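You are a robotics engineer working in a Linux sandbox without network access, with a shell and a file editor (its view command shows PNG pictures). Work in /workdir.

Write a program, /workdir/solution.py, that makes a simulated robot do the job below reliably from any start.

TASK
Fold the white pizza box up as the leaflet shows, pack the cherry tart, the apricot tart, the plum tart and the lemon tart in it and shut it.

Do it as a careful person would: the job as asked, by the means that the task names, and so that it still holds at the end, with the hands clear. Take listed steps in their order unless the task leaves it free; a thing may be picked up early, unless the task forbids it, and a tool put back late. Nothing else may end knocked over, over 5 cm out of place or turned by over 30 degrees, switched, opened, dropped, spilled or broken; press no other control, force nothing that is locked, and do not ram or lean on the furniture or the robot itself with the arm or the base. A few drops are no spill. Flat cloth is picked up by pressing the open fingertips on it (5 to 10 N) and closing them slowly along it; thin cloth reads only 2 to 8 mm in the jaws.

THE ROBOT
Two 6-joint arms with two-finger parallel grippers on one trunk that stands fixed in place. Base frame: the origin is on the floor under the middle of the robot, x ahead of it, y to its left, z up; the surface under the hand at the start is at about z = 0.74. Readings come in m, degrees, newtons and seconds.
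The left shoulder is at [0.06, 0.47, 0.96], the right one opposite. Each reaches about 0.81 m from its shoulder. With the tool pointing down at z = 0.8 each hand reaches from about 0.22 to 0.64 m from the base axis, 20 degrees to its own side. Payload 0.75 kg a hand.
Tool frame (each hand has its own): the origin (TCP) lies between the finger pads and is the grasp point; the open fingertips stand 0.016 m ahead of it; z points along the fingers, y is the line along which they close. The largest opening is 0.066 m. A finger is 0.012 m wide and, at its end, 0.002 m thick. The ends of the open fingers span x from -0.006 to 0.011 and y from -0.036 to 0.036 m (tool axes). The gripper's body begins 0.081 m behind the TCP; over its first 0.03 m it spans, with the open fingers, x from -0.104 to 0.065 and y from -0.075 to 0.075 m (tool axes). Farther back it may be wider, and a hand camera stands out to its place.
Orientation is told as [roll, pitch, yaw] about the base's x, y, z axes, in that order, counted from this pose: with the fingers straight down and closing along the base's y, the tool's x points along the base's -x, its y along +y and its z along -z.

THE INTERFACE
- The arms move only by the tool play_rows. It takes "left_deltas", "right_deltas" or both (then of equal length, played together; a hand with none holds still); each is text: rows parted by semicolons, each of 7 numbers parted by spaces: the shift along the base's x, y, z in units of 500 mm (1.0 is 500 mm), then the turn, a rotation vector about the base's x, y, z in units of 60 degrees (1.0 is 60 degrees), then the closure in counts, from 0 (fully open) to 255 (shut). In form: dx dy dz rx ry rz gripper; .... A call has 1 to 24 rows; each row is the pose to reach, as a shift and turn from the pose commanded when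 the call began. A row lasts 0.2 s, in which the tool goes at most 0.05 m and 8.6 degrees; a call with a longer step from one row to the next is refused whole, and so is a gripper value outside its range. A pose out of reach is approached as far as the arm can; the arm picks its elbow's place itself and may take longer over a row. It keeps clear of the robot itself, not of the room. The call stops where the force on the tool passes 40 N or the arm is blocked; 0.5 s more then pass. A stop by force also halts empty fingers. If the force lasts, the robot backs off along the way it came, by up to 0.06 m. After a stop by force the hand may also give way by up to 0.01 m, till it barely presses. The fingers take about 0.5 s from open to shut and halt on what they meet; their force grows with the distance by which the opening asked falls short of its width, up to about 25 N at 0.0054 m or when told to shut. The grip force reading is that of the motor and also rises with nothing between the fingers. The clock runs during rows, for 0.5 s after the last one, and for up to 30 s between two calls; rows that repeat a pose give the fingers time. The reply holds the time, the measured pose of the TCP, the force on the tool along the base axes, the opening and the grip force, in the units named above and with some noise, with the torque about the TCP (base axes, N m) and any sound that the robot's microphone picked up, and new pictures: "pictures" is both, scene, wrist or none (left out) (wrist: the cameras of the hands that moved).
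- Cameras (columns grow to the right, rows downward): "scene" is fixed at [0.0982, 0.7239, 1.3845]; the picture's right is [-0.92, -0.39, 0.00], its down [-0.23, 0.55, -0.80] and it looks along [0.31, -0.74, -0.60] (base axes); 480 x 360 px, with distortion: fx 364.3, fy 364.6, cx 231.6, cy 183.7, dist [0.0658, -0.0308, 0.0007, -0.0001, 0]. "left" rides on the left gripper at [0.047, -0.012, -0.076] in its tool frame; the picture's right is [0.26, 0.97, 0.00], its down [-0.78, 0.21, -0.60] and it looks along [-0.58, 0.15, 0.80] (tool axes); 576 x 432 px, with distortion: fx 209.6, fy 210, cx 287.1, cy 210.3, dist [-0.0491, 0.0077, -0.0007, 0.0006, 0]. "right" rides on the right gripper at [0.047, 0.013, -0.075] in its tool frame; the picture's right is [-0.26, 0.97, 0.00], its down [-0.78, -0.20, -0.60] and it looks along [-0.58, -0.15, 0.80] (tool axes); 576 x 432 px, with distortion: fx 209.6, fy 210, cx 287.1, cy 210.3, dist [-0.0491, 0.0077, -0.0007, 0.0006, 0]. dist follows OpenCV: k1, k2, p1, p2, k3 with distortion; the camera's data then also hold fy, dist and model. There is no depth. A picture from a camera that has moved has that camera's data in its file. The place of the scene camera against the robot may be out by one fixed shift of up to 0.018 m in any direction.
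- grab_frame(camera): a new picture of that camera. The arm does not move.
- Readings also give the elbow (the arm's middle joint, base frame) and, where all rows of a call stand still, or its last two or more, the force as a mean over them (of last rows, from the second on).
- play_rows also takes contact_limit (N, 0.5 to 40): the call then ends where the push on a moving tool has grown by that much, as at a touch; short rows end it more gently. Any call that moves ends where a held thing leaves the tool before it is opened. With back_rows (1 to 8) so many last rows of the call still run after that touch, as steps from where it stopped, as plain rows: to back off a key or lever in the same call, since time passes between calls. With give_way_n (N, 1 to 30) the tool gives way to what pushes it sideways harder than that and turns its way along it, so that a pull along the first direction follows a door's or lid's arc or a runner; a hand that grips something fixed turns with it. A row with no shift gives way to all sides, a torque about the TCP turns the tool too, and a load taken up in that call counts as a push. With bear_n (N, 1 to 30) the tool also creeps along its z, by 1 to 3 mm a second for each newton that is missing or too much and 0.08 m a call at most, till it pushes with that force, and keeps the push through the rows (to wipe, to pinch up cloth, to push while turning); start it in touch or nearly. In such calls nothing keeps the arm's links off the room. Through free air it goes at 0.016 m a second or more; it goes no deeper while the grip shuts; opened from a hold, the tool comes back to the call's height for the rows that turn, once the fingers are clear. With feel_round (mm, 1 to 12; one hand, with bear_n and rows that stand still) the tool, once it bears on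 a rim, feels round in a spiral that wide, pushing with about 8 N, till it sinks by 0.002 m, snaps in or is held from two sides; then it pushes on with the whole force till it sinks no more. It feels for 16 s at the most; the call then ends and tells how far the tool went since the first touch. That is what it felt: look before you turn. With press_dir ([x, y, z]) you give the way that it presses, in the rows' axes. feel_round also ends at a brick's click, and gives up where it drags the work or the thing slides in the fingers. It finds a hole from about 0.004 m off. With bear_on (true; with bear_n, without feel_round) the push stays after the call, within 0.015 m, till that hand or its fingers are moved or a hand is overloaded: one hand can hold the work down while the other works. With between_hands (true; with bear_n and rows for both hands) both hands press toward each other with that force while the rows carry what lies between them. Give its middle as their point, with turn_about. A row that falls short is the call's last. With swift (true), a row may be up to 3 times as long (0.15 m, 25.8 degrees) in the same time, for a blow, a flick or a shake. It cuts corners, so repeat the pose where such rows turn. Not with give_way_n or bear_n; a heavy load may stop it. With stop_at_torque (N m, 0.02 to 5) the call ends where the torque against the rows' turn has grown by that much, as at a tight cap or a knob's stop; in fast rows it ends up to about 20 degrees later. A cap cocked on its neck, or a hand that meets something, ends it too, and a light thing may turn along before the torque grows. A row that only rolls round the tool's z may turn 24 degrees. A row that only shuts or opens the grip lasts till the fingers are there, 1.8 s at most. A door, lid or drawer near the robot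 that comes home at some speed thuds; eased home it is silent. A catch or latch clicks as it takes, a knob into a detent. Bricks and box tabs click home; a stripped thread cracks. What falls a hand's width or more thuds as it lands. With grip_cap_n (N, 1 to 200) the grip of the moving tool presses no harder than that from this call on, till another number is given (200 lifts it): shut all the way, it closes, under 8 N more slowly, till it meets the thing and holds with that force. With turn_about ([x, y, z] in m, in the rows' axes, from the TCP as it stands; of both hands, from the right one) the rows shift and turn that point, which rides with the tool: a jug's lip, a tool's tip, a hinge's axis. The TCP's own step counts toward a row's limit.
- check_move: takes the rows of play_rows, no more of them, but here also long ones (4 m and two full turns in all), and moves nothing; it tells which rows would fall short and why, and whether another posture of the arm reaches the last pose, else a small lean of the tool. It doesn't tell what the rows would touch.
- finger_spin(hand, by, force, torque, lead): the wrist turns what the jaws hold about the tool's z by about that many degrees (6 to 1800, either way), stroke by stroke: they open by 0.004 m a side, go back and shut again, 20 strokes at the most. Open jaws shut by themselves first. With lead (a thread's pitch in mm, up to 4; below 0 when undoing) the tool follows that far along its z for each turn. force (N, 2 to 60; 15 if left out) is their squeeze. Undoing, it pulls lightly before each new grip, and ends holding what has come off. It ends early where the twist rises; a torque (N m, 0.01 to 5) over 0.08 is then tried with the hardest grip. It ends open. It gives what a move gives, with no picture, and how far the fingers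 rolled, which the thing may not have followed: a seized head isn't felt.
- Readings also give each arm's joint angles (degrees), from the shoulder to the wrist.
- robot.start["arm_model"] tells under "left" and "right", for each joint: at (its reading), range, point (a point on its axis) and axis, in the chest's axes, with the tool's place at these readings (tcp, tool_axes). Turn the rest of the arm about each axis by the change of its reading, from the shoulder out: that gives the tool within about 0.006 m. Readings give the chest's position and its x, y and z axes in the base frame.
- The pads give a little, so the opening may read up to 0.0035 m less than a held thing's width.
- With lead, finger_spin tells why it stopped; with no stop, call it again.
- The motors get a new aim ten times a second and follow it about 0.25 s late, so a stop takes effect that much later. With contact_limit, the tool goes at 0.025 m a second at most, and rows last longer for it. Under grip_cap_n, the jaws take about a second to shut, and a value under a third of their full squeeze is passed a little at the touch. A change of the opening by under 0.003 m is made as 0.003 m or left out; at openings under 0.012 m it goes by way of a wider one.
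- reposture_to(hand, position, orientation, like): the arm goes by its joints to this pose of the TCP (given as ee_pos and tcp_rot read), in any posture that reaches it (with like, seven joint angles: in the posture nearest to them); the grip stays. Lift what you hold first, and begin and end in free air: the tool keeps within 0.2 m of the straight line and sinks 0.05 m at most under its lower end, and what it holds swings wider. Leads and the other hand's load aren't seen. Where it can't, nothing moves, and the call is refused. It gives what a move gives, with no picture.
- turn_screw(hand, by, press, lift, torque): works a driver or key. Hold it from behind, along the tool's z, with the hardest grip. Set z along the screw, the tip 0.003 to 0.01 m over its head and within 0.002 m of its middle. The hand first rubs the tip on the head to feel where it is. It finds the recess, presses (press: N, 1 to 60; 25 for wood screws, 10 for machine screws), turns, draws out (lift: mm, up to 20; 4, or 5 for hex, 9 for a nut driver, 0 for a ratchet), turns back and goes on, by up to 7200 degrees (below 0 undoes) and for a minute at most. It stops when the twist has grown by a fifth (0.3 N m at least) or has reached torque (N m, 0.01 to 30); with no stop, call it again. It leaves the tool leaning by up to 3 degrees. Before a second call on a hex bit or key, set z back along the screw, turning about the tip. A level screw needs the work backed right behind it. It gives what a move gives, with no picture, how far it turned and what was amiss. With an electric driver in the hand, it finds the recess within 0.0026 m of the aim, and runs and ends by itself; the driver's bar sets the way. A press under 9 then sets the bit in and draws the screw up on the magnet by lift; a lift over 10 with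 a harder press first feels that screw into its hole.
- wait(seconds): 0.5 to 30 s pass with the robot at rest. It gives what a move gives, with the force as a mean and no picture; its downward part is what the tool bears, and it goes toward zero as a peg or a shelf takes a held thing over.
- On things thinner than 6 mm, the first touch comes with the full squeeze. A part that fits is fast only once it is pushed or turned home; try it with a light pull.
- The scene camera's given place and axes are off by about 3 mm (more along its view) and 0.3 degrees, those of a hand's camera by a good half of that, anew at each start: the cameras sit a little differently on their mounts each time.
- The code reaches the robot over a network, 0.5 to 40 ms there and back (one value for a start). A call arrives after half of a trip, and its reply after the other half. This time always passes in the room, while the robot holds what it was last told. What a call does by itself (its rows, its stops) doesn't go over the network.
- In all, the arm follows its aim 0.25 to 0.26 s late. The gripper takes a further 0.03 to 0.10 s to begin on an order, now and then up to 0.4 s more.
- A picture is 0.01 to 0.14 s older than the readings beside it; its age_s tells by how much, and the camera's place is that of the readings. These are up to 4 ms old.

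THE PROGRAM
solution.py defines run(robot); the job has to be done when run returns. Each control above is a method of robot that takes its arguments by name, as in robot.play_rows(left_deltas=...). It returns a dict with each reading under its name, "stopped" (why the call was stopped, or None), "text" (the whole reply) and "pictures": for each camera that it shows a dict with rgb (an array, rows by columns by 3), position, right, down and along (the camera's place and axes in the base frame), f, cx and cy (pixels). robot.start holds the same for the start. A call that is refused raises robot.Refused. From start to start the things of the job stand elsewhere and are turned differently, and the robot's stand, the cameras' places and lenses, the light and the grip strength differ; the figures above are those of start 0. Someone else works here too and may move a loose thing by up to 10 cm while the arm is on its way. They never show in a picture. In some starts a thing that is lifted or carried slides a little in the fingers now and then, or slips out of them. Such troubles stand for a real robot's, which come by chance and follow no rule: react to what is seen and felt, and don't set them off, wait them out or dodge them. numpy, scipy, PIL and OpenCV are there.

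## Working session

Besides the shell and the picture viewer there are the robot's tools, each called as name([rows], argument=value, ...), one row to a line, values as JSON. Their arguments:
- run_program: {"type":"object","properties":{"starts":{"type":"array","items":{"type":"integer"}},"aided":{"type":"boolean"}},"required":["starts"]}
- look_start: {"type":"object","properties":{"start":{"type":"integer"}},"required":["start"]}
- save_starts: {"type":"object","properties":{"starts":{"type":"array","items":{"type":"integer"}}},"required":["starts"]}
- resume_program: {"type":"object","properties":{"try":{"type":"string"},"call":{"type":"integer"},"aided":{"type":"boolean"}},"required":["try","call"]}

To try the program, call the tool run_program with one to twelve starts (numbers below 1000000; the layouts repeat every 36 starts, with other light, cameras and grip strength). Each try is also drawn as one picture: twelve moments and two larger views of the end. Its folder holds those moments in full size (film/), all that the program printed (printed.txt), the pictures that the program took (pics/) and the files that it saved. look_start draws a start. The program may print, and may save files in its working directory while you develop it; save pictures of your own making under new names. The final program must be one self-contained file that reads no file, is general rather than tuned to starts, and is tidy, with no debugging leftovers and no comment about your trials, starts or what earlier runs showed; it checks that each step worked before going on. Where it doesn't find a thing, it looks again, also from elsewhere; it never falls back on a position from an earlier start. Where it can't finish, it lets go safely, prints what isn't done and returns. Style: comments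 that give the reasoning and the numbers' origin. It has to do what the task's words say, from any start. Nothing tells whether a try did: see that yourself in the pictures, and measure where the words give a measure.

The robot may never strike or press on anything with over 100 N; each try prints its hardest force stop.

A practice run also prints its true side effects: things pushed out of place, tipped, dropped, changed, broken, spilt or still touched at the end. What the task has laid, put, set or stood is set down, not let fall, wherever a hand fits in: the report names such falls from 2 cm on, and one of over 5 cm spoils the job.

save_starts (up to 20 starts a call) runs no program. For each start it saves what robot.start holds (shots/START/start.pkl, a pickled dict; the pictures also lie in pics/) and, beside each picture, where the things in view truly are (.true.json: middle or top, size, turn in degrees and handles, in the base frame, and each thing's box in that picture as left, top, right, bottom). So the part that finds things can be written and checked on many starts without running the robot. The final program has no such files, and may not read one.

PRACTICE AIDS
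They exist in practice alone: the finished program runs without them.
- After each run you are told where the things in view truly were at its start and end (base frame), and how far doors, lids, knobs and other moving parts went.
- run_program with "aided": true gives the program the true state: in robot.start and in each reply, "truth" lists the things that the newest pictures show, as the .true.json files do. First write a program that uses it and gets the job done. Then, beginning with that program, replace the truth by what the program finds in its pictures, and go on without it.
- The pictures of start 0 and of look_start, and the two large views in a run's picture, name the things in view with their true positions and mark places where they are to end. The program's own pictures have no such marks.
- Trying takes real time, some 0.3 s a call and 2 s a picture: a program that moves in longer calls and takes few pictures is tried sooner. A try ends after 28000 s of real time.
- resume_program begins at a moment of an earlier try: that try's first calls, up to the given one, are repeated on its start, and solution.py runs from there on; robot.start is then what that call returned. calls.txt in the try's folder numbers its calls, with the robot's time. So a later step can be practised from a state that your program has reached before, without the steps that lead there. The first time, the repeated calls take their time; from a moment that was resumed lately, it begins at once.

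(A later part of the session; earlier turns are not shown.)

```bash
cd /workdir; cat src/p4_move.py
```

```text
# ---------------------------------------------------------------------------------------------
# Moving. Paths are laid out for the true fingertips, turned into joint angles, and sent with
# the lead that the soft joints need.

class Failed(Exception):
    """A move ended early, or a step did not have the effect that it should."""


class Refusal(Failed):
    """The robot would not begin a move."""


class Pose(NamedTuple):
    tip: np.ndarray                     # middle of the fingertips
    axes: np.ndarray
    opening: float = 0.0                # mm
    push: np.ndarray = np.zeros(3)      # force of the fingertips on the work

    def shifted(self, shift):
        return self._replace(tip=self.tip + shift)

    def raised(self, mm):
        return self._replace(tip=self.tip + UP * mm * MM, push=np.zeros(3))

    def backed(self, mm):
        return self._replace(tip=self.tip - self.axes[:, 2] * mm * MM, push=np.zeros(3))

    def opened(self, mm):
        return self._replace(opening=mm)

    def pressing(self, newtons):
        return self._replace(push=-UP * newtons)


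USUAL = np.array([45, 35, 90, 0, 50, 30]) * DEG     # elbow up, wrist unflipped, for either arm
FULL_GRIP = 200                                     # lifts the cap on the grip
FITTING = 0.6       # share of the outline in place: a right fit gives about 0.9, a wrong one under 0.5


def frame(z, y):
    """Tool axes with z as given and y as near to the given one as can be."""
    z = unit(z)
    y = unit(y - z * np.dot(y, z))
    return np.column_stack([np.cross(y, z), y, z])


def between(a, b, t):
    return a[0] + (b[0] - a[0]) * t, turn(turn_of(b[1] @ a[1].T) * t) @ a[1]


def steps_apart(a, b, stride, swing):
    return max(np.linalg.norm(b[0] - a[0]) / stride, np.linalg.norm(turn_of(b[1] @ a[1].T)) / swing)


class Hand:
    """The moves of one hand. Lengths are in millimetres, angles in degrees."""

    def __init__(self, rig, name):
        self.rig, self.name, self.world, self.arm = rig, name, rig.world, rig.world.arms[name]
        self.side = 1 if name == "left" else -1
        self.level = 0.0                # how much too high the fingertips read, found by touch
        self.bias = np.zeros(3)         # see guide
        self.pin = 0                    # N with which it pins the box to the table
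        self.tart = None                # name of the tart that it holds

    @property
    def width(self):
        return self.arm.width / MM

    @property
    def height(self):
        return (self.arm.tip_pose()[0][2] - TABLE) / MM - self.level

    def here(self):
        return Pose(*self.arm.tip_pose(), self.arm.opening)

    def pose(self, x, y, z, lean=0.0, opening=0.0, crosswise=False):
        """A pose in the box's frame; with a lean the fingers point toward the lid's end.

        The jaws close along y, or crosswise along x with the camera on the hand's own side.
        """
        world = self.world
        across = world.towards(self.side, 0) if crosswise else world.towards(0, world.sense)
        return Pose(world.at(x, y, z + self.level), frame(world.towards(0, sin(lean), -cos(lean)), across), opening)

    def reaching(self, point, z, lean, opening=0.0):
        """A pose over a point of the table with the fingers leaning straight away from the shoulder."""
        away = unit(np.r_[point[:2] - self.arm.chain.point[0][:2], 0])
        return Pose(np.r_[point[:2], TABLE + (z + self.level) * MM],
                    frame(away * sin(lean) - UP * cos(lean), np.cross(UP, away)), opening)

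    def posture(self, pose):
        """Joint angles for a pose, as near to the usual ones as can be; None if out of reach."""
        solutions = [self.arm.joints_for(pose.tip, pose.axes, USUAL + [0, 0, 0, 0, 0, roll * DEG]) for roll in (0, -90, 90)]
        return min((q for q, miss in solutions if miss < MM), key=lambda q: np.abs(q - USUAL).sum(), default=None)

    def ease(self, pose, wrist=8):
        """Degrees to spare from a stretched elbow, where the joints' friction alone reads as
        40 N, and from a straight wrist, where the arm can't follow a row."""
        q = self.posture(pose)
        return -90 if q is None else min(q[2] / DEG - 55, q[4] / DEG - wrist, 6)

    def best_lean(self, *spots, wrist=8):
        """The lean nearest to 15 degrees that is easy at all these (point, height)."""
        return max((15, 20, 10, 26, 4, 32, 38, 45), key=lambda lean: min(self.ease(self.reaching(*spot, lean), wrist) for spot in spots))

    def track(self, path, stride):
        """(joint angles, opening, push) for each row along straight lines through the poses."""
        arm = self.arm
        q, last, rows = arm.goal, Pose(*arm.tip_pose(arm.goal), push=arm.push), []
        for pose in path:
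            change = pose.push - last.push
            parts = int(max(steps_apart(last, pose, stride * MM, min(6, 0.7 * stride) * DEG), np.linalg.norm(change) / 6)) + 1
            for k in range(1, parts + 1):
                q, miss = arm.joints_for(*between(last, pose, k / parts), q)
                if miss > MM:
                    raise Failed(f"a pose is out of the {self.name} hand's reach")
                rows.append((q, pose.opening, last.push + change * k / parts))
            last = pose
        return rows

    def move(self, *path, stride=30, cap=None):
        """Go through the poses, stride at most in a row; cap limits the grip from now on."""
        self.rig.move({self: path}, stride, cap)

    def arrive(self, *path, stride=30):
        """Move through free air, and take what the joints fell short by into their lead."""
        self.move(*path, stride=stride)
        self.arm.learn()
        self.bias = np.zeros(3)

    def guide(self, *path, stride=8, gain=(0.6, 0.5)):
        """Move against the card's spring. What the hand misses its aim by, level and upright,
        goes into its next move with these gains."""
        self.move(*[pose.shifted(self.bias) for pose in path], stride=stride)
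        self.bias = self.bias + (path[-1].tip - self.here().tip) * np.repeat(gain, (2, 1))

    def rise(self, z):
        """Straight up, or drawing in toward the shoulder where the arm would stretch."""
        if self.height < z - 15:
            above = self.here().raised(z - self.height)
            inward = unit(np.r_[self.arm.chain.point[0][:2] - above.tip[:2], 0])
            for way in range(0, 101, 20):
                pose = above.shifted(inward * way * MM)
                q, miss = self.arm.joints_for(pose.tip, pose.axes, self.arm.q)
                if miss < MM and q[2] > min(self.arm.q[2], 45 * DEG):
                    break
            self.move(pose)

    def fly(self, pose):
        """Go by the joints to a pose high up; afterwards the commanded pose is known exactly.
        The robot finds no way while the hands are close, so then they draw apart first."""
        self.rise(min(110, (pose.tip[2] - TABLE) / MM))
        for _ in range(2):
            try:
                return self.reposture(pose)
            except Refusal:
                for hand in self.rig.hands.values():
                    if not hand.pin:
                        hand.rise(self.world.top() + 40)
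                        hand.move(hand.here().raised(15).shifted(np.array([0, hand.side * 0.05, 0])))
        self.reposture(pose)

    def reposture(self, pose):
        self.world.forget_play(self.arm)
        arm, q = self.arm, self.posture(pose)
        if q is None:
            raise Failed(f"a pose is out of the {self.name} hand's reach")
        way = np.clip((q - arm.q) / (0.3 * DEG), -1, 1)
        p, R = arm.chain.forward(q + arm.lead(q, way))[:2]
        reply = self.rig.call("reposture_to", hand=self.name, position=p.tolist(), like=np.degrees(np.insert(q, 2, 0)).tolist(),
                              orientation=Rotation.from_matrix(R @ DOWNWARD).as_euler("xyz", degrees=True).tolist())
        arm.goal, arm.way, arm.sent, arm.push = q, way, (p, R), np.zeros(3)
        self.rig.check(reply, [self])

    def park(self):
        """Wait out at the side, high over the tarts and looking down on them."""
        self.rise(self.world.top() + 50)
        self.fly(self.reaching(np.array([0.43, self.side * 0.43]), 260, 0))

    def withdraw(self):
        """Let go of whatever is held or pressed, and draw back along the fingers. They open
        fully, the lower one staying at its height: a wall canted between them would hang on."""
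        here, opening = self.here(), FULL_WIDTH if self.width > 1 else 0
        path = [here.opened(width).raised(abs(here.axes[2, 1]) * max(width - self.width, 0) / 2)
                for width in np.linspace(self.width, opening, 5)[1:]]
        pose, self.pin, self.tart = path[-1], 0, None
        self.move(*path, pose, pose.raised(3), stride=10, cap=FULL_GRIP)
        if self.height < 90:
            self.move(pose.raised(3).backed(45), stride=15)
            self.rise(110)

    def hold(self, x, y, lean, newtons):
        """Pin the box's floor to the table with the shut fingertips."""
        if self.pin:
            return
        self.fly(self.pose(x, y, 120, lean))
        self.arrive(self.pose(x, y, 70, lean), self.pose(x, y, 13, lean))
        self.move(self.pose(x, y, CARD / MM, lean).pressing(6), stride=5)
        self.move(self.here().pressing(newtons), stride=5)
        self.pin = newtons

    def unhold(self):
        if self.pin:
            self.pin = 0
            self.move(self.here(), self.here().raised(100), stride=20)


class Rig:
    """Both hands, the cameras, and what they have shown."""

    def __init__(self, robot):
        self.robot = robot
        self.world = World(robot.start)
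        self.hands = {name: Hand(self, name) for name in HANDS}
        self.tarts = {}                 # name -> (middle, its spread)
        self.clicks = 0
        self.setbacks = 0               # failed tries at the step in hand
        self.edge = 0.0                 # x at which the table begins

    def call(self, control, **arguments):
        try:
            reply = getattr(self.robot, control)(**arguments)
        except self.robot.Refused as refusal:
            raise Refusal(f"the robot refused a move: {refusal}") from None
        for arm in self.world.arms.values():
            arm.read(reply)
        self.clicks += str(reply.get("heard")).count("click")
        return reply

    def check(self, reply, moved):
        """Raise Failed if the call was cut short; False if only the card has slid from the fingers.

        A stop slackens both arms, so a hand that pins the box has to press anew.
        """
        if not reply["stopped"] and "out of reach" not in reply["text"]:
            return True
        harmless = "left the tool" in str(reply["stopped"]) and not any(hand.tart for hand in moved)
        for hand in self.hands.values():
            if hand in moved or reply["stopped"]:
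                (hand.arm.slacken if harmless and hand in moved else hand.arm.halt)(np.array(reply[hand.name + "_wrist_force"]))
        for hand in self.hands.values():
            if hand.pin and hand not in moved:
                hand.move(hand.here().pressing(hand.pin), stride=5)
        if not harmless:
            raise Failed(reply["stopped"] or "a row fell short")
        return False

    def move(self, paths, stride=30, cap=None):
        """Play the paths (hand -> poses) together; the shorter one waits at its end.

        Each joint is led by its friction while it turns. The lead is taken back in two last
        rows, so that a hand at rest presses with just what its lag is worth.
        """
        tracks = {hand: hand.track(path, stride) for hand, path in paths.items()}
        for hand in tracks:
            hand.arm.way = np.zeros(6)
        rows = [{hand: hand.arm.command(*track[min(i, len(track) - 1)], gliding=i <= len(track)) for hand, track in tracks.items()}
                for i in range(max(map(len, tracks.values())) + 2)]
        while rows:
            rows = self.play(rows, cap)

    def play(self, aims, cap):
        """Make one call toward these aims (hand -> place, axes, opening); return those left over."""
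        last, rows = {hand: hand.arm.sent for hand in aims[0]}, []
        for aim in aims:
            parts = int(max(steps_apart(last[hand], aim[hand], 0.048, 8.3 * DEG) for hand in aim)) + 1
            rows += [{hand: (*between(last[hand], aim[hand], k / parts), aim[hand][2]) for hand in aim} for k in range(1, parts + 1)]
            last = aim
        arguments, count = {} if cap is None else {"grip_cap_n": cap}, min(len(rows), 24)
        for hand in last:
            p0, R0 = hand.arm.sent
            arguments[hand.name + "_deltas"] = "; ".join(
                " ".join(f"{v:.6f}" for v in np.r_[(p - p0) / 0.5, turn_of(R @ R0.T) / (60 * DEG)])
                + f" {np.clip(255 * (1 - opening / FULL_WIDTH), 0, 255):.0f}" for p, R, opening in (row[hand] for row in rows[:count]))
        reply = self.call("play_rows", **arguments)
        for hand in last:
            hand.arm.sent = rows[count - 1][hand][:2]
        if self.check(reply, last):
            return rows[count:]
        stop = re.search(r"row (\d+)", reply["stopped"])
        return rows[min(int(stop[1]) if stop else count, len(rows) - 1):]

    def views(self, *cameras):
        return [self.world.view(name, self.robot.grab_frame(camera=name)["pictures"][name]) for name in cameras]

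    def note_tarts(self, views):
        """A sighting replaces what is known if it is sharper, or if the tart has plainly moved.
        From afar two fillings may look alike; of two names for one place the sharper one counts."""
        if any(hand.tart for hand in self.hands.values()):
            return                      # it would be taken for one on the table beyond it
        for view in views:
            for name, (middle, spread) in find_tarts(view).items():
                rivals = [other for other, (place, _) in self.tarts.items() if other != name and np.linalg.norm(place - middle) < 35 * MM]
                known, doubt = self.tarts.get(name, (middle, np.inf))
                if (spread < doubt or np.linalg.norm(middle - known) > 2 * (spread + doubt)) and all(
                        spread < self.tarts[other][1] for other in rivals):
                    self.tarts[name] = middle, spread
                    for other in rivals:
                        del self.tarts[other]

    def fit_best(self, views, doubts, enough=1.0):
        """Fit what is believed to the views, anew after each of these ways of doubting it, until
        a fit is good enough. Keep the best one if it is a right one, and tell whether it is."""
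        world, fits = self.world, []
        x, P = world.x.copy(), world.P.copy()
        for doubt in doubts:
            world.x[:], world.P = x, P.copy()
            doubt()
            fits.append((world.fit(views), world.x.copy(), world.P))
            if fits[-1][0] > enough:
                break
        share, *best = max(fits, key=lambda fit: fit[0])
        world.x[:], world.P = best if share > FITTING else (x, P)
        for view in views:
            world.aim(view)
        if share > FITTING:
            self.note_tarts(views)
        return share > FITTING

    def observe(self, *cameras, earlier=(), slid=4):
        """Take pictures and correct what is believed, by them and by views taken just before;
        slid is how far the box is expected to have slid since it was last seen (mm)."""
        views = [*earlier, *self.views(*cameras)]
        doubts = [(slid, 0, 0), (3 * slid, 0, 0)] + [(2 * slid, x * slid, y * slid) for x, y in ((0, 3), (0, -3), (3, 0), (-3, 0))]
        if not self.fit_best(views, [partial(self.world.loosen, *doubt) for doubt in doubts], 0.84):
            raise Failed("the box is not where it was")
        return views

    def locate(self, views, guesses, shift):
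        """Whether the box is found within about shift (mm) of one of the guesses (x, y, yaw)."""
        return self.fit_best(views, [partial(self.world.place, *guess, shift, 3) for guess in guesses])
```

```bash
cd /workdir; sed -n 1,330p src/p6_job.py
```

```text
# ---------------------------------------------------------------------------------------------
# The job.

# Where the box lies (x, y, yaw, with the lid to the left) until its sides stand, until its front
# wall is locked, and from then on: there the arms reach all round the part in hand with their
# elbows well bent, and keep clear of the robot's own shelf. Last in each line: how far at least
# the box's middle has to be from the table's edge.
STATIONS = np.array([(0.412, -0.115, -6 * DEG, 0.125), (0.403, -0.04, -6 * DEG, 0.105), (0.408, -0.035, 0, 0.112)])
# What the blank and the hands low down take up there, as (half width, least y, most y) in mm
WORK_SPACE = ((150, -205, 372), (45, -380, 392))
# Places of the tarts in the box, far one first; the fingers go into the gaps between them
LID_END_PLACES, FRONT_END_PLACES = ((35, 36), (-33, 36)), ((33, -30), (-33, -30))
TABLE_FRICTION = 0.45   # of the card on the table, measured
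GRASP_HEIGHT = 7        # mm: clear of the table, and so low that a tart can slide 12 mm and still be held
TART_GRIP = 3           # N: a tart weighs about 0.4 N and would keep a dent from 7 N on
# (angle, spread) of the back wall, the lid and the flap; a lid that is let go half way springs open
LID_STATES = {"ajar": ((90, 2), (61, 5), (48, 13)), "ajar or shut": ((88, 2), (80, 15), (60, 18)),
              "shut": ((88, 2), (93, 4), (86, 4)), "sprung": ((52, 4), (45, 13), (45, 13))}


def tarts_show(views):
    """Whether the packed tarts are in sight; a shut lid hides them all."""
    return any(len(find_tarts(view, TABLE + CARD)) > 1 for view in views)


class Job(Rig):
    def __init__(self, robot):
        super().__init__(robot)
        self.sides_raised = self.lid_creased = False
        self.packed = {}                # name -> its place in the box
        self.taken = None               # point and pose at which the tart in hand was gripped

    @property
    def lid_hand(self):
        return self.hands["left" if self.world.sense > 0 else "right"]

    @property
    def front_hand(self):
        return self.hands["right" if self.world.sense > 0 else "left"]

    # ---- finding things

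    def look_down(self, hand, point, z, lean=None):
        pose = hand.reaching(point, z, hand.best_lean((point, z)) if lean is None else lean, FULL_WIDTH)
        hand.fly(pose)
        hand.arrive(pose)

    def find_blank(self):
        """Find the flat blank anywhere in reach. A try that has failed may have taught something
        wrong, so the next one begins from nothing, and from other lookouts."""
        world = self.world
        world.forget()
        self.tarts.clear()
        if self.setbacks:
            x, y = ((0.5, 0.28), (0.42, 0.2), (0.34, 0.3))[self.setbacks % 3]
            for hand in self.hands.values():
                self.look_down(hand, np.array([x, y * hand.side]), 220 + 4 * self.setbacks)
        views = self.views("scene", *HANDS)
        x, y, yaw = world.search(views, range(-88, 90, 4), 0.35, 0.02)
        # The blank's two ends look much alike from afar; its middle lies 83 mm from the floor's.
        # The hands' views are still up to 6 degrees out, so the fit is begun from all round.
        ends = (x, y, yaw), (x - 0.165 * np.sin(yaw), y + 0.165 * np.cos(yaw), yaw + np.pi)
        around = [(0, 0, 0)] + [(0.02 * cos(angle), 0.02 * sin(angle), 0) for angle in range(0, 360, 60)]
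        if not self.locate(views, [np.add(end, shift) for shift in around for end in ends], 20):
            raise Failed("the blank is not made out")
        return views

    def calibrate(self):
        """Look at the blank from high and from low, there with the fingertips before the card."""
        scenes, spots = self.find_blank()[:1], self.drag_spots()
        for hand, spot in spots.items():
            self.look_down(hand, self.world.at(*spot), 190)
        scenes += self.observe("scene", *HANDS)[:1]
        for z in (70, 45):
            self.move({hand: [hand.reaching(self.world.at(*spot), z, hand.best_lean((self.world.at(*spot), z)), FULL_WIDTH)]
                       for hand, spot in spots.items()})
            for view in self.observe(*[hand.name for hand in spots]):
                view.arm.learn()
                if self.world.sight_fingertips(view):
                    del spots[self.hands[view.arm.name]]
            if not spots:
                break
        for view in scenes:
            self.world.aim(view)
        self.edge = max(map(table_edge, scenes))
        self.world.calibrated = True

    def find_box_again(self):
        """Look for the box, folded as it is, up to 0.15 m from where it was."""
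        world = self.world
        for away in (210, 130):
            z = max(200, world.top() + 70)
            self.look_down(self.front_hand, world.at(-20, -away), z)
            self.lid_hand.rise(z)
            self.look_down(self.lid_hand, world.at(-20, away + 130), z)
            views = self.views("scene", *HANDS)
            if self.lid_creased:
                self.expect_lid("sprung" if tarts_show(views) else "shut")
            if self.locate(views, [(*world.x[PLACE][:2], world.x[YAW]), world.search(views, range(-32, 33, 4), 0.15, 0.005)], 8):
                return
        raise Failed("the box is not in sight")

    def find_tart(self, name):
        """Where a tart is; if that isn't known, each hand searches its own side of the table."""
        z = max(240, self.world.top() + 50)
        # (x, y, lean): together these views cover the table from the robot's shelf to the end of its reach
        places = (0.43, 0.42, 4), (0.36, 0.42, -15), (0.43, 0.26, 4), (0.36, 0.3, -20), (0.56, 0.42, 4), (0.56, 0.26, 4), (0.3, 0.26, 4)
        lookouts = [(hand, np.array([x, y * hand.side]), lean) for x, y, lean in places for hand in self.hands.values()]
        for hand, point, lean in [(self.front_hand, self.world.at(0, -50), 4)] * self.world.locked + lookouts:
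            if name in self.tarts:
                break
            hand.rise(z)
            self.look_down(hand, point, z, lean)
            self.note_tarts(self.views(hand.name, "scene"))
        if name not in self.tarts:
            raise Failed(f"the {name} tart is not in sight")
        return self.tarts[name][0]

    # ---- handling tarts

    def hand_for(self, point):
        return self.hands["left" if point[1] > self.world.at(0, 40)[1] else "right"]

    def grasp_pose(self, hand, point, lean):
        """Beside the robot's own shelf (x under 0.19) the jaws close along it and lean away from it."""
        pose = hand.reaching(point, GRASP_HEIGHT, lean, FULL_WIDTH)
        if point[0] < 0.28:
            pose = pose._replace(axes=frame([sin(lean), 0, -cos(lean)], np.array([0, 1.0, 0])))
        return pose.shifted(pose.axes[:, 2] * [1, 1, 0] * 8 * MM)

    def pick(self, hand, name, lean):
        """Look at a tart closely, follow it if it has been moved a little, and grip it gently."""
        point = self.find_tart(name)
        hand.rise(self.world.top() + 50)
        hand.fly(self.grasp_pose(hand, point, lean).backed(130))
        # The last look is from just over the tart, and has to agree with the one before:
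        # the open jaws clear the cup by only 5 mm a side.
        for back in (100, 58, 37, 37, 37):
            hand.arrive(self.grasp_pose(hand, point, lean).backed(back), stride=20)
            views = self.views(hand.name)
            self.tarts.pop(name, None)
            self.note_tarts(views)
            point, shift = self.find_tart(name), np.linalg.norm(self.find_tart(name) - point)
            if back == 37 and shift < 3 * MM or shift > 35 * MM or hand.height > 130:
                break
        if shift > 3 * MM or hand.height > 130:
            raise Failed(f"the {name} tart has been moved")
        pose = self.grasp_pose(hand, point, lean)
        hand.move(pose.backed(24), pose, stride=10)
        hand.move(*[pose.opened(0)] * 6, cap=TART_GRIP)
        hand.tart, self.taken = name, (point, pose)
        del self.tarts[name]
        hand.move(pose.opened(0).raised(30), stride=15)
        self.check_held(hand, name)

    def check_held(self, hand, name):
        """The cup tapers, and reads 45 to 50 mm where it is held."""
        if not 38 < hand.width < 60:
            hand.tart = None
            raise Failed(f"the {name} tart is not in the fingers")

    def put(self, hand, name, pose, opening):
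        """Lower a tart until it just bears on what is under it, and let go."""
        hand.arrive(pose.opened(0).raised(25), stride=15)
        self.check_held(hand, name)
        hand.move(pose.opened(0).pressing(2), stride=6)
        hand.tart = None
        hand.move(*[pose.opened(opening)] * 3, pose.opened(opening).raised(60), stride=10)

    def put_back(self, hand):
        """Carry the tart in hand back over the box, and set it down where it was taken."""
        name, (point, pose) = hand.tart, self.taken
        hand.move(*[hand.here()] * 4)   # empty jaws need this time to shut
        self.check_held(hand, name)
        hand.rise(self.world.top() + 40)
        hand.move(pose.opened(0).backed(100).raised(max(hand.height - 100, 0)), pose.opened(0).backed(60), stride=20)
        self.put(hand, name, pose, FULL_WIDTH)
        self.tarts[name] = point, 5 * MM

    def stations(self):
        """Where the box should lie, now and later: (x, y, yaw)."""
        world = self.world
        x, y, yaw, clear = STATIONS[2 if world.locked else int(self.sides_raised):].T
        return np.column_stack([np.maximum(x, self.edge + clear), y * world.sense,
                                yaw * world.sense + np.round(world.x[YAW] / np.pi) * np.pi])

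    def off_station(self):
        return self.stations()[0] - np.r_[self.world.x[PLACE][:2], self.world.x[YAW]]

    def way_to_go(self):
        """How far the box's ends are from where they should be (mm)."""
        change = self.off_station()
        return (np.linalg.norm(change[:2]) + 0.2 * abs(change[2])) / MM

    def room(self, points):
        """Gap (mm) between tarts at these points and the space that the box and the hands need,
        at the box's stations and on its way there."""
        on_the_way = [(self.stations()[0] - t * self.off_station(), WORK_SPACE[:1]) for t in np.linspace(1, 0, 7)]
        gaps = []
        for (*middle, yaw), spaces in on_the_way + [(station, WORK_SPACE) for station in self.stations()[-2:]]:
            x, y = ((np.atleast_2d(points) - middle) @ turn(UP * yaw)[:2, :2] / MM).T
            gaps += [np.hypot(np.maximum(np.abs(x) - half, 0), np.maximum(np.maximum(least - y, y - most), 0))
                     for half, least, most in spaces]
        return np.min(gaps, 0) - TART_RADIUS / MM

    def handy(self, hand, point):
        """Whether a tart there can be taken with the small lean that packing needs."""
        return point[0] > 0.28 and hand.ease(hand.reaching(point, GRASP_HEIGHT, 15)) > -3

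    def note_packed(self, name, point):
        """Count a tart as packed if it stands within the walls, whether set down or slipped there."""
        place = self.world.local(np.r_[point, TABLE])[:2]
        if self.world.locked and np.abs(place).max() < 68:
            self.packed[name] = place

    def free_place(self, hand):
        """The first free place in the box, shifted as far as the tarts in it make needful."""
        def gaps(points):
            return np.linalg.norm(points[:, None] - [*self.packed.values(), (1000, 0)], axis=2).min(1)

        places = np.array(LID_END_PLACES + FRONT_END_PLACES if hand is self.lid_hand else FRONT_END_PLACES + LID_END_PLACES)
        place = places[np.minimum(gaps(places), 55).argmax()]
        grid = np.mgrid[-50:51, -46:53].reshape(2, -1).T
        return grid[np.argmin(np.linalg.norm(grid - place, axis=1) + 10 * np.maximum(63 - gaps(grid), 0))]

    def clear_space(self):
        """Set aside every tart that is in the way or awkward to reach."""
        for name in [name for name in FILLINGS if name not in self.packed]:
            self.note_packed(name, self.find_tart(name))
        for name in [name for name in FILLINGS if name not in self.packed]:
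            point = self.find_tart(name)
            hand = self.hand_for(point)
            if self.room(point)[0] > 2 and self.handy(hand, point):
                continue
            # well within the table and short of the leaflet, which stands behind the blank
            spots = np.mgrid[0.35:0.6:0.01, 0.3:0.52:0.01].reshape(2, -1).T * [1, hand.side]
            others = np.array([middle for other, (middle, _) in self.tarts.items() if other != name] + [(0, 0)])
            tight = np.minimum(self.room(spots) - 20, np.linalg.norm(spots[:, None] - others, axis=2).min(1) / MM - 88)
            cost = np.linalg.norm(spots - point, axis=1) / MM - 20 * np.minimum(tight, 0)
            spot = next(spot for spot in spots[np.argsort(cost)] if self.handy(hand, spot))
            lean = -12 if point[0] < 0.28 else hand.best_lean((point, GRASP_HEIGHT), (spot, GRASP_HEIGHT))
            self.pick(hand, name, lean)
            pose = self.grasp_pose(hand, spot, lean)
            hand.move(pose.opened(0).raised(30), stride=20)
            self.put(hand, name, pose, FULL_WIDTH)
            self.tarts[name] = spot, 5 * MM

    # ---- placing the box

    def drag_spots(self):
        """A flat spot for each hand's fingertips, clear of the robot's shelf and the table's edge."""
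        world = self.world

        def spot(y, walls, ys):
            # 35 mm short of a wall that stands, or else short of the blank's outline
            xs = np.arange(0, 51 if max(map(world.angle, walls)) > 5 else 76, 5)
            return min(((x, other) for x in xs for other in ys), key=lambda spot: np.hypot(spot[0], spot[1] - y) * MM
                       + 10 * max(max(0.33, self.edge + 0.04) - world.at(*spot)[0], 0))

        flat = max(map(world.angle, ("front", "front ear+"))) < 3
        return {self.lid_hand: spot(215, ["wing+"], range(165, 266, 10)),
                self.front_hand: spot(-115, ["side+"], (-125, -115, -75, -45)) if flat else spot(-30, ["side+"], (-45, -30))}

    def drag(self, press):
        """Slide the box to its station under two fingertips, whose friction beats the table's."""
        world, change, starts = self.world, self.off_station(), {}
        for hand, spot in self.drag_spots().items():
            end = self.stations()[0][:2] + turn(UP * change[2])[:2, :2] @ (world.at(*spot) - world.at(0, 0))[:2]
            starts[hand] = spot, hand.best_lean((world.at(*spot), 3), (end, 3), wrist=24)
            hand.fly(hand.reaching(world.at(*spot), 110, starts[hand][1]))
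        self.move({hand: [hand.reaching(world.at(*spot), 60, lean)] for hand, (spot, lean) in starts.items()})
        self.observe(*HANDS)
        poses = {hand: hand.reaching(world.at(*spot), CARD / MM, lean) for hand, (spot, lean) in starts.items()}
        self.move({hand: [pose.raised(12)] for hand, pose in poses.items()}, 20)
        self.move({hand: [pose.pressing(press)] for hand, pose in poses.items()}, 5)
        # Slowly, since card slips less so. The fingertips turn with the box, as they would
        # otherwise hold it from turning.
        middle, change, paths = world.at(0, 0), self.off_station(), {}
        ts = np.linspace(0, 1, 4 + int(self.way_to_go() / 2.5))
        for hand in poses:
            pose = hand.here()
            tips = [middle + t * np.r_[change[:2], 0] + turn(UP * change[2] * t) @ (pose.tip - middle) for t in ts]
            paths[hand] = [Pose(b, pose.axes @ turn(-UP * change[2] * t), 0, press * (TABLE_FRICTION * unit(b - a) - UP))
                           for a, b, t in zip(tips, tips[1:], ts[1:])]
        self.move(paths, 10)
        self.move({hand: [hand.here(), hand.here().raised(100)] for hand in poses}, 20)
        # the fingertips slip, so the box may have stayed behind anywhere on the way
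        world.loosen(0)
        guesses = [self.stations()[0] - t * change for t in np.linspace(0, 1, 2 + int(self.way_to_go() / 20))]
        if not self.locate(self.views("scene", *HANDS), guesses, 12):
            raise Failed("the box is not where it was")

    def centre(self, slack=5):
        """Bring the box within slack (mm) of its station, or twice that if it is slow to follow.
        A firm press trips the force stop now and then, so it is kept for smooth fingertips."""
        press = max(9 - self.setbacks, 6)
        for allowed in np.linspace(slack, 2 * slack, 8):
            if (np.abs(self.off_station()) < (allowed * MM, (allowed + 6) * MM, (allowed / 4 + 2) * DEG)).all():
                return
            self.clear_space()
            way = self.way_to_go()
            self.drag(press)
            if self.way_to_go() > way / 2:
                press = min(press + 4, 16)
        raise Failed("the box does not slide to its station")

    # ---- folding

    def raise_side(self, s):
        """A side is taken near its front end, which the arm reaches more easily."""
        Crease(self.front_hand, named("side", s), -78 if s > 0 else -70).set_to(74)
        self.sides_raised = s < 0

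    def fold_ears(self, end, farthest=135, rest=60):
        holder, hand = (self.lid_hand, self.front_hand)[::1 if end == "front" else -1]
        e = -1 if end == "front" else 1
        hand.fly(hand.pose(0, e * 150, 120, -28 * e))
        holder.hold(0, *((30, -30, 20) if end == "front" else (-22, 25, 14)))
        hand.arrive(hand.pose(-30, e * 120, 90, -28 * e))
        self.observe(*HANDS)
        for s in SIDES:
            swing_ear(hand, end, s, 45, farthest, rest)
        hand.rise(100)

    def fold_front(self):
        world, hem = self.world, Hem(self.front_hand)
        self.lid_hand.hold(0, 30, -30, 20)
        if world.angle("top") < 40:
```

```bash
cd /workdir; sed -n 330,660p src/p6_job.py
```

```text
        if world.angle("top") < 40:
            if world.angle("front") + world.angle("top") + world.angle("inner") < 11:
                Crease(hem.hand, "inner").set_to(10)
            hem.hand.fly(hem.outer(-110, 110, 0, 30))
            hem.crease_top()
            self.observe(*HANDS)
            if world.doubt("top") > VAGUE or world.angle("top") < 40:
                raise Failed("the top of the front wall is not creased")
        if world.angle("front") < 80:
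            hem.hand.fly(hem.outer(-100, 115, -10, 30))
            hem.roll_over()
        else:
            hem.hand.fly(hem.outer(3, 110, 0))
            hem.hand.move(hem.outer(3, 60, 0, 0, 30), hem.outer(3, 9, 0, 0, 30), *[hem.outer(3, 9, 0)] * 4, stride=10, cap=FULL_GRIP)
        hem.lock()
        hem.press_home()
        if self.clicks < 1:
            raise Failed("the tabs have not clicked into their slots")
        world.lock()
        self.lid_hand.unhold()

    def crease_wing(self, s):
        """A wing slides in past the side only if it stands at 87 degrees or more."""
        Crease(self.lid_hand, named("wing", s), 260).set_to(86.5)

    def crease_flap(self):
        """Only half creased, the flap springs against the inner wall, and that keeps the lid shut."""
        Crease(self.lid_hand, "flap").set_to(48)

    def behind_lid(self, angle):
        """The shut fingers on the outside of the lid, which turns with the back wall at this angle.
        Under 12 degrees the gripper's body would come down to the height of a tart."""
        angle = max(angle, 12)
        return self.lid_hand.pose(0, 96.6 + 205 * cos(angle) + 3 * sin(angle), 1.4 + 205 * sin(angle),
                                  -np.interp(angle, (60, 90), (55, 35)))

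    def on_lid(self, gape, r, hand=None, lean=-35):
        """The shut fingers r out on the lid, which gapes by this angle from the upright back wall."""
        return (hand or self.lid_hand).pose(0, 97.5 - r * cos(gape) + 3 * sin(gape), 49.4 + r * sin(gape) + 2.6 * cos(gape), lean)

    def lid_slope(self):
        return min(self.world.angle("back") + 0.8 * self.world.angle("lid"), 90)

    def get_behind_lid(self):
        hand, pose = self.lid_hand, self.behind_lid(self.lid_slope() - 10)
        hand.rise(self.world.top() + 50)
        hand.fly(pose.backed(110).raised(max(self.world.top() - 70, 60)))
        hand.arrive(pose.backed(110), pose.shifted(self.world.towards(0, 45 * MM)))
        hand.move(pose, stride=15, cap=FULL_GRIP)

    def raise_lid(self):
        """Lift the lid by a wing until a finger fits behind it, then push the back wall upright."""
        world, hand = self.world, self.lid_hand
        self.front_hand.hold(0, -22, 25, 14)

        def on_wing(angle, opening=0):
            return hand.pose(-87.6, 96.6 + 172 * cos(angle) - 20 * sin(angle), 1.4 + 172 * sin(angle) + 20 * cos(angle),
                             0.3 * angle - 10, opening, crosswise=True)

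        if world.angle("back") < 13:
            hand.fly(on_wing(0, 24).raised(90))
            hand.arrive(on_wing(self.lid_slope(), 24).raised(40))
            self.observe(hand.name)
            start = max(self.lid_slope(), 0)
            hand.move(on_wing(start, 24), *[on_wing(start)] * 4, stride=20, cap=12)
            if not 1.2 < hand.width < 5:
                raise Failed("the wing is not between the fingers")
            world.expect("back", 18, 13)
            world.expect("lid", 4, 3)
            hand.move(*map(on_wing, np.linspace(start, 70, 15)[1:]), stride=20)
            hand.move(*map(on_wing, range(65, 19, -5)), *[on_wing(20, 24)] * 2, on_wing(20, 24).backed(80), stride=20)
            self.observe(*HANDS)
            if world.doubt("back") > VAGUE or world.angle("back") < 13:
                raise Failed("the lid does not stay lifted")
        self.get_behind_lid()
        world.expect("back", 35, 13)
        hand.move(*map(self.behind_lid, np.linspace(self.lid_slope() - 15, 90, 15)), *[self.on_lid(gape, 150) for gape in (85, 80, 75, 70)], stride=20)
        hand.move(*map(self.behind_lid, (90, 75, 60, 45, 30)), self.behind_lid(27).backed(90), stride=20)
        self.front_hand.unhold()
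        self.observe("scene", self.front_hand.name)
        if world.doubt("back") > VAGUE or world.angle("back") < 25:
            raise Failed("the back wall does not stay up")
        hand.park()

    # ---- packing and shutting

    def pack(self, name):
        world = self.world
        self.clear_space()
        if name in self.packed:
            return
        hand = self.hand_for(self.find_tart(name))
        other = self.front_hand if hand is self.lid_hand else self.lid_hand
        if abs(other.here().tip[1]) < 0.3:
            other.park()
        place = self.free_place(hand)
        lean = min(hand.best_lean((self.find_tart(name), GRASP_HEIGHT), (world.at(*place), GRASP_HEIGHT)), 20)
        self.pick(hand, name, lean)

        def goal():
            return self.grasp_pose(hand, world.at(*place), lean).raised(CARD / MM).opened(0)

        # as low as can be: the one hand has to pass over the raised lid, the other over the front wall
        if hand is self.lid_hand:
            high = world.top() + 30
            way = [hand.here().raised(high - 30), goal().raised(high).shifted(world.towards(0, 0.12))]
        else:
            way = [hand.here().raised(38)]
        hand.arrive(*way, goal().raised(65), stride=25)
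        self.check_held(hand, name)
        self.observe(hand.name, "scene")
        self.put(hand, name, goal(), 60)
        seen = find_tarts(self.views(hand.name)[0], TABLE + CARD)
        if name in seen:
            self.note_packed(name, seen[name][0])
        if name not in self.packed:
            raise Failed(f"the {name} tart is not seen in the box")
        hand.move(*[pose.opened(60) for pose in way[::-1]])

    def before_box(self):
        return self.front_hand.pose(-15, -185, 120, 24)

    def expect_lid(self, state):
        for name, (angle, spread) in zip(("back", "lid", "flap"), LID_STATES[state]):
            self.world.expect(name, angle, spread)

    def lid_is_down(self):
        self.expect_lid("ajar or shut")
        self.observe("scene", *HANDS, slid=6)
        return self.world.doubt("lid") < VAGUE and self.world.angle("back") + self.world.angle("lid") > 170

    def astride(self, gape, r=None, lean=-35):
        """The open fingers, one of them r out on the lid; if no r is given, so far out that at the
        full lean the other one is just behind the back wall."""
        pose = self.on_lid(gape, r or (53.5 + 3 * sin(gape)) / cos(gape), lean=lean)
        return pose.shifted(self.world.towards(0, cos(lean), sin(lean)) * FULL_WIDTH / 2 * MM).opened(FULL_WIDTH)

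    def back_up_front(self):
        """Set the shut fingers against the front wall, or a push on the lid may slide the box.
        If it has slid already, they first push it back to its station."""
        world, front = self.world, self.front_hand
        for _ in range(3):
            front.arrive(front.pose(0, -160, 90, 50), front.pose(0, -125, 35, 50))
            front.move(front.pose(0, -100, 30, 50), stride=10)
            slid = world.local(np.r_[self.stations()[0][:2], TABLE])[1]
            if slid < 25:
                return
            front.move(front.pose(0, slid - 100, 30, 50), stride=4)
            world.loosen(8, 0, slid)
            self.leave_front(slid=6)
        raise Failed("the box does not slide to its station")

    def leave_front(self, slid=4):
        front = self.front_hand
        front.arrive(front.pose(0, -150, 50, 50), self.before_box(), stride=20)
        self.observe("scene", front.name, slid=slid)

    def lower_lid(self):
        """Push on the lid far out. While its own crease is new and stiff, the back wall rises first."""
        world, hand = self.world, self.lid_hand
        self.get_behind_lid()
        angles = np.linspace(self.lid_slope(), 90, 11)
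        world.expect("back", 40, 13)
        hand.move(*map(self.behind_lid, angles), stride=20)
        self.lid_creased = True
        hand.arrive(*[self.astride(gape, np.interp(gape, (45, 65), (110, 150)), np.interp(gape, (40, 70), (-12, -35)))
                      for gape in range(85, 29, -5)], stride=12)
        self.expect_lid("ajar")
        self.leave_front()
        hand.move(self.astride(24, lean=-12), self.astride(22, lean=-12), stride=8)

    def lower_sprung_lid(self):
        """A creased lid would give first and jam its wings behind the ears. So the back wall itself
        is pushed upright, and the fingers then open over the lid."""
        world, hand = self.world, self.lid_hand

        def on_back(angle, opening=0, lean=-55):
            pose = hand.pose(0, 96.6 + 37 * cos(angle) + 2.5 * sin(angle), 1.4 + 37 * sin(angle), lean, opening)
            return pose.shifted(world.towards(0, -cos(lean), -sin(lean)) * opening / 2 * MM)

        hand.rise(world.top() + 50)
        hand.fly(on_back(40).backed(170).raised(60))
        hand.arrive(on_back(40).backed(130), on_back(40).backed(40))
        hand.move(on_back(40).backed(40), cap=FULL_GRIP)
        hand.guide(*map(on_back, range(40, 91, 10)))
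        hand.guide(*[on_back(90, opening) for opening in np.linspace(0, FULL_WIDTH, 9)])
        hand.guide(*[on_back(90, FULL_WIDTH, lean) for lean in (-48, -41, -35)])
        self.expect_lid("ajar")
        self.leave_front()

    def tuck_flap(self):
        """One hand holds the lid ajar and keeps the box from sliding, while the other bends the
        flap in past the inner wall. Only when the lid is half way down may that hand draw back."""
        world, hand, front = self.world, self.lid_hand, self.front_hand

        def flank(y, z, push):
            # leaning by 24 degrees, the flank of the shut fingers is upright and bears on the flap's edge
            return front.pose(0, y - 2, z, 24)._replace(push=world.towards(0, push))

        front.arrive(front.pose(0, -150, 118, 24), flank(-123, 92, 0), stride=20)
        hand.bias = np.zeros(3)
        hand.guide(self.astride(22).pressing(2))
        hand.guide(self.astride(22)._replace(push=world.towards(0, -2, -3)), gain=(0, 0.6))
        for y, z, push in ((-116, 91, 0), (-108, 88, 1), (-96, 70, 3), (-86, 66, 4), (-79, 63, 4), (-78, 58, 4)):
            front.guide(flank(y, z, push), stride=5, gain=(0.6, 0.6))
        # The edge has to slide down the flank, which so near the hinge takes 8 N or more.
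        # Its friction then holds the box, and the finger behind the back wall is taken off.
        for press in range(3, 20, 3):
            hand.guide(self.astride(9, lean=-29).pressing(press), stride=5, gain=(0, 0))
            if hand.here().tip[2] < self.astride(11, lean=-29).tip[2]:
                break
        self.move({front: [flank(-83, 56, 3).shifted(front.bias), flank(-90, 57, 0)],
                   hand: [self.astride(0, lean=-29).pressing(min(press, 10))]}, 3)

    def close_lid(self):
        """The hand on the lid rises only a little until the lid is seen to stay down."""
        hand, front = self.lid_hand, self.front_hand
        for _ in range(4):
            try:
                self.tuck_flap()
            except Failed as trouble:
                print(f"While tucking the flap in: {trouble}.")
            away = front.here().raised(4).shifted(self.world.towards(0, -18 * MM))
            front.arrive(away, away.raised(40), self.before_box(), stride=12)
            hand.move(hand.here(), self.astride(22, lean=-12), stride=8)
            if self.lid_is_down():
                return hand.move(hand.here().raised(30), hand.pose(0, 160, 130, -35, FULL_WIDTH), stride=15)
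            if self.world.angle("back") + self.world.angle("lid") < 143:
                break                   # the fingers are not on the lid where they should be
        raise Failed("the flap does not go in")

    def shut(self):
        front = self.front_hand
        front.fly(self.before_box())
        front.move(self.before_box(), cap=FULL_GRIP)
        try:
            self.observe("scene", front.name)
            if self.world.angle("back") < 75:
                self.back_up_front()
                (self.lower_sprung_lid if self.lid_creased else self.lower_lid)()
                self.close_lid()
            front.arrive(self.on_lid(18, 168, front, 24), self.on_lid(12, 168, front, 24), stride=15)
            front.move(self.on_lid(2, 168, front, 24), self.on_lid(-1.5, 168, front, 24).pressing(3), stride=4)
            front.arrive(self.on_lid(3, 168, front, 24), self.before_box(), stride=15)
            if tarts_show(self.views(front.name)) or not self.lid_is_down():
                raise Failed("the lid does not stay shut")
        except Failed:
            if self.lid_creased:
                self.expect_lid("sprung")
            raise

    # ---- the whole

    def steps(self):
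        """(what is to be done, how), in the leaflet's order."""
        yield "finding the blank and learning how the arms stand", self.calibrate
        yield "placing the blank", self.centre
        for s in (1, -1):
            yield "raising the sides", self.with_room(self.lid_hand, self.raise_side, s, slack=5)
        yield "folding the back ears in", self.with_room(None, self.fold_ears, "back")
        yield "folding the front ears in", self.with_room(None, self.fold_ears, "front")
        yield "folding and locking the front wall", self.fold_front
        for s in (1, -1):
            yield "folding the lid's wings", self.with_room(self.front_hand, self.crease_wing, s, slack=11 if s > 0 else 18)
        yield "folding the lid's flap", self.with_room(self.front_hand, self.crease_flap, slack=18)
        # the back wall would jam under ears that rest much short of square
        yield "setting the back ears square", self.with_room(None, self.fold_ears, "back", 154, 86)
        yield "raising the back wall and the lid", self.raise_lid
        for name in FILLINGS:
            yield f"packing the {name} tart", lambda name=name: self.pack(name)
        yield "shutting the lid", self.shut

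    def with_room(self, idle, step, *arguments, slack=12):
        """The step, begun with the box at its station, the tarts clear and the idle hand parked."""
        def prepared():
            for hand in self.hands.values():
                hand.unhold()
            self.clear_space()
            self.centre(5 if self.setbacks else slack)
            if idle and abs(idle.here().tip[1]) < 0.38:
                idle.park()
            step(*arguments)
        return prepared

    def let_go(self):
        for hand in sorted(self.hands.values(), key=lambda hand: hand.pin):
            for tries in range(5):
                try:
                    if hand.tart and tries < 3:
                        self.put_back(hand)
                    hand.withdraw()
                    break
                except Failed as trouble:
                    print(f"While letting go: {trouble}.")

    def attempt(self, what, step, tries=10):
        for self.setbacks in range(tries):
            try:
                if self.setbacks and self.world.calibrated:
                    self.find_box_again()
                step()
                return True
            except Failed as trouble:
                print(f"While {what}: {trouble}.")
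                self.let_go()
        return False

    def finish(self):
        self.let_go()
        for hand in self.hands.values():
            hand.park()


def run(robot):
    job = Job(robot)
    steps = job.steps()
    for what, step in steps:
        if not job.attempt(what, step):
            print("Not done:", ", ".join(dict.fromkeys([what] + [what for what, _ in steps])) + ".")
            break
    else:
        print("The box is folded, packed and shut.")
    try:
        job.finish()
    except Failed as trouble:
        print(f"While clearing the hands: {trouble}.")
```

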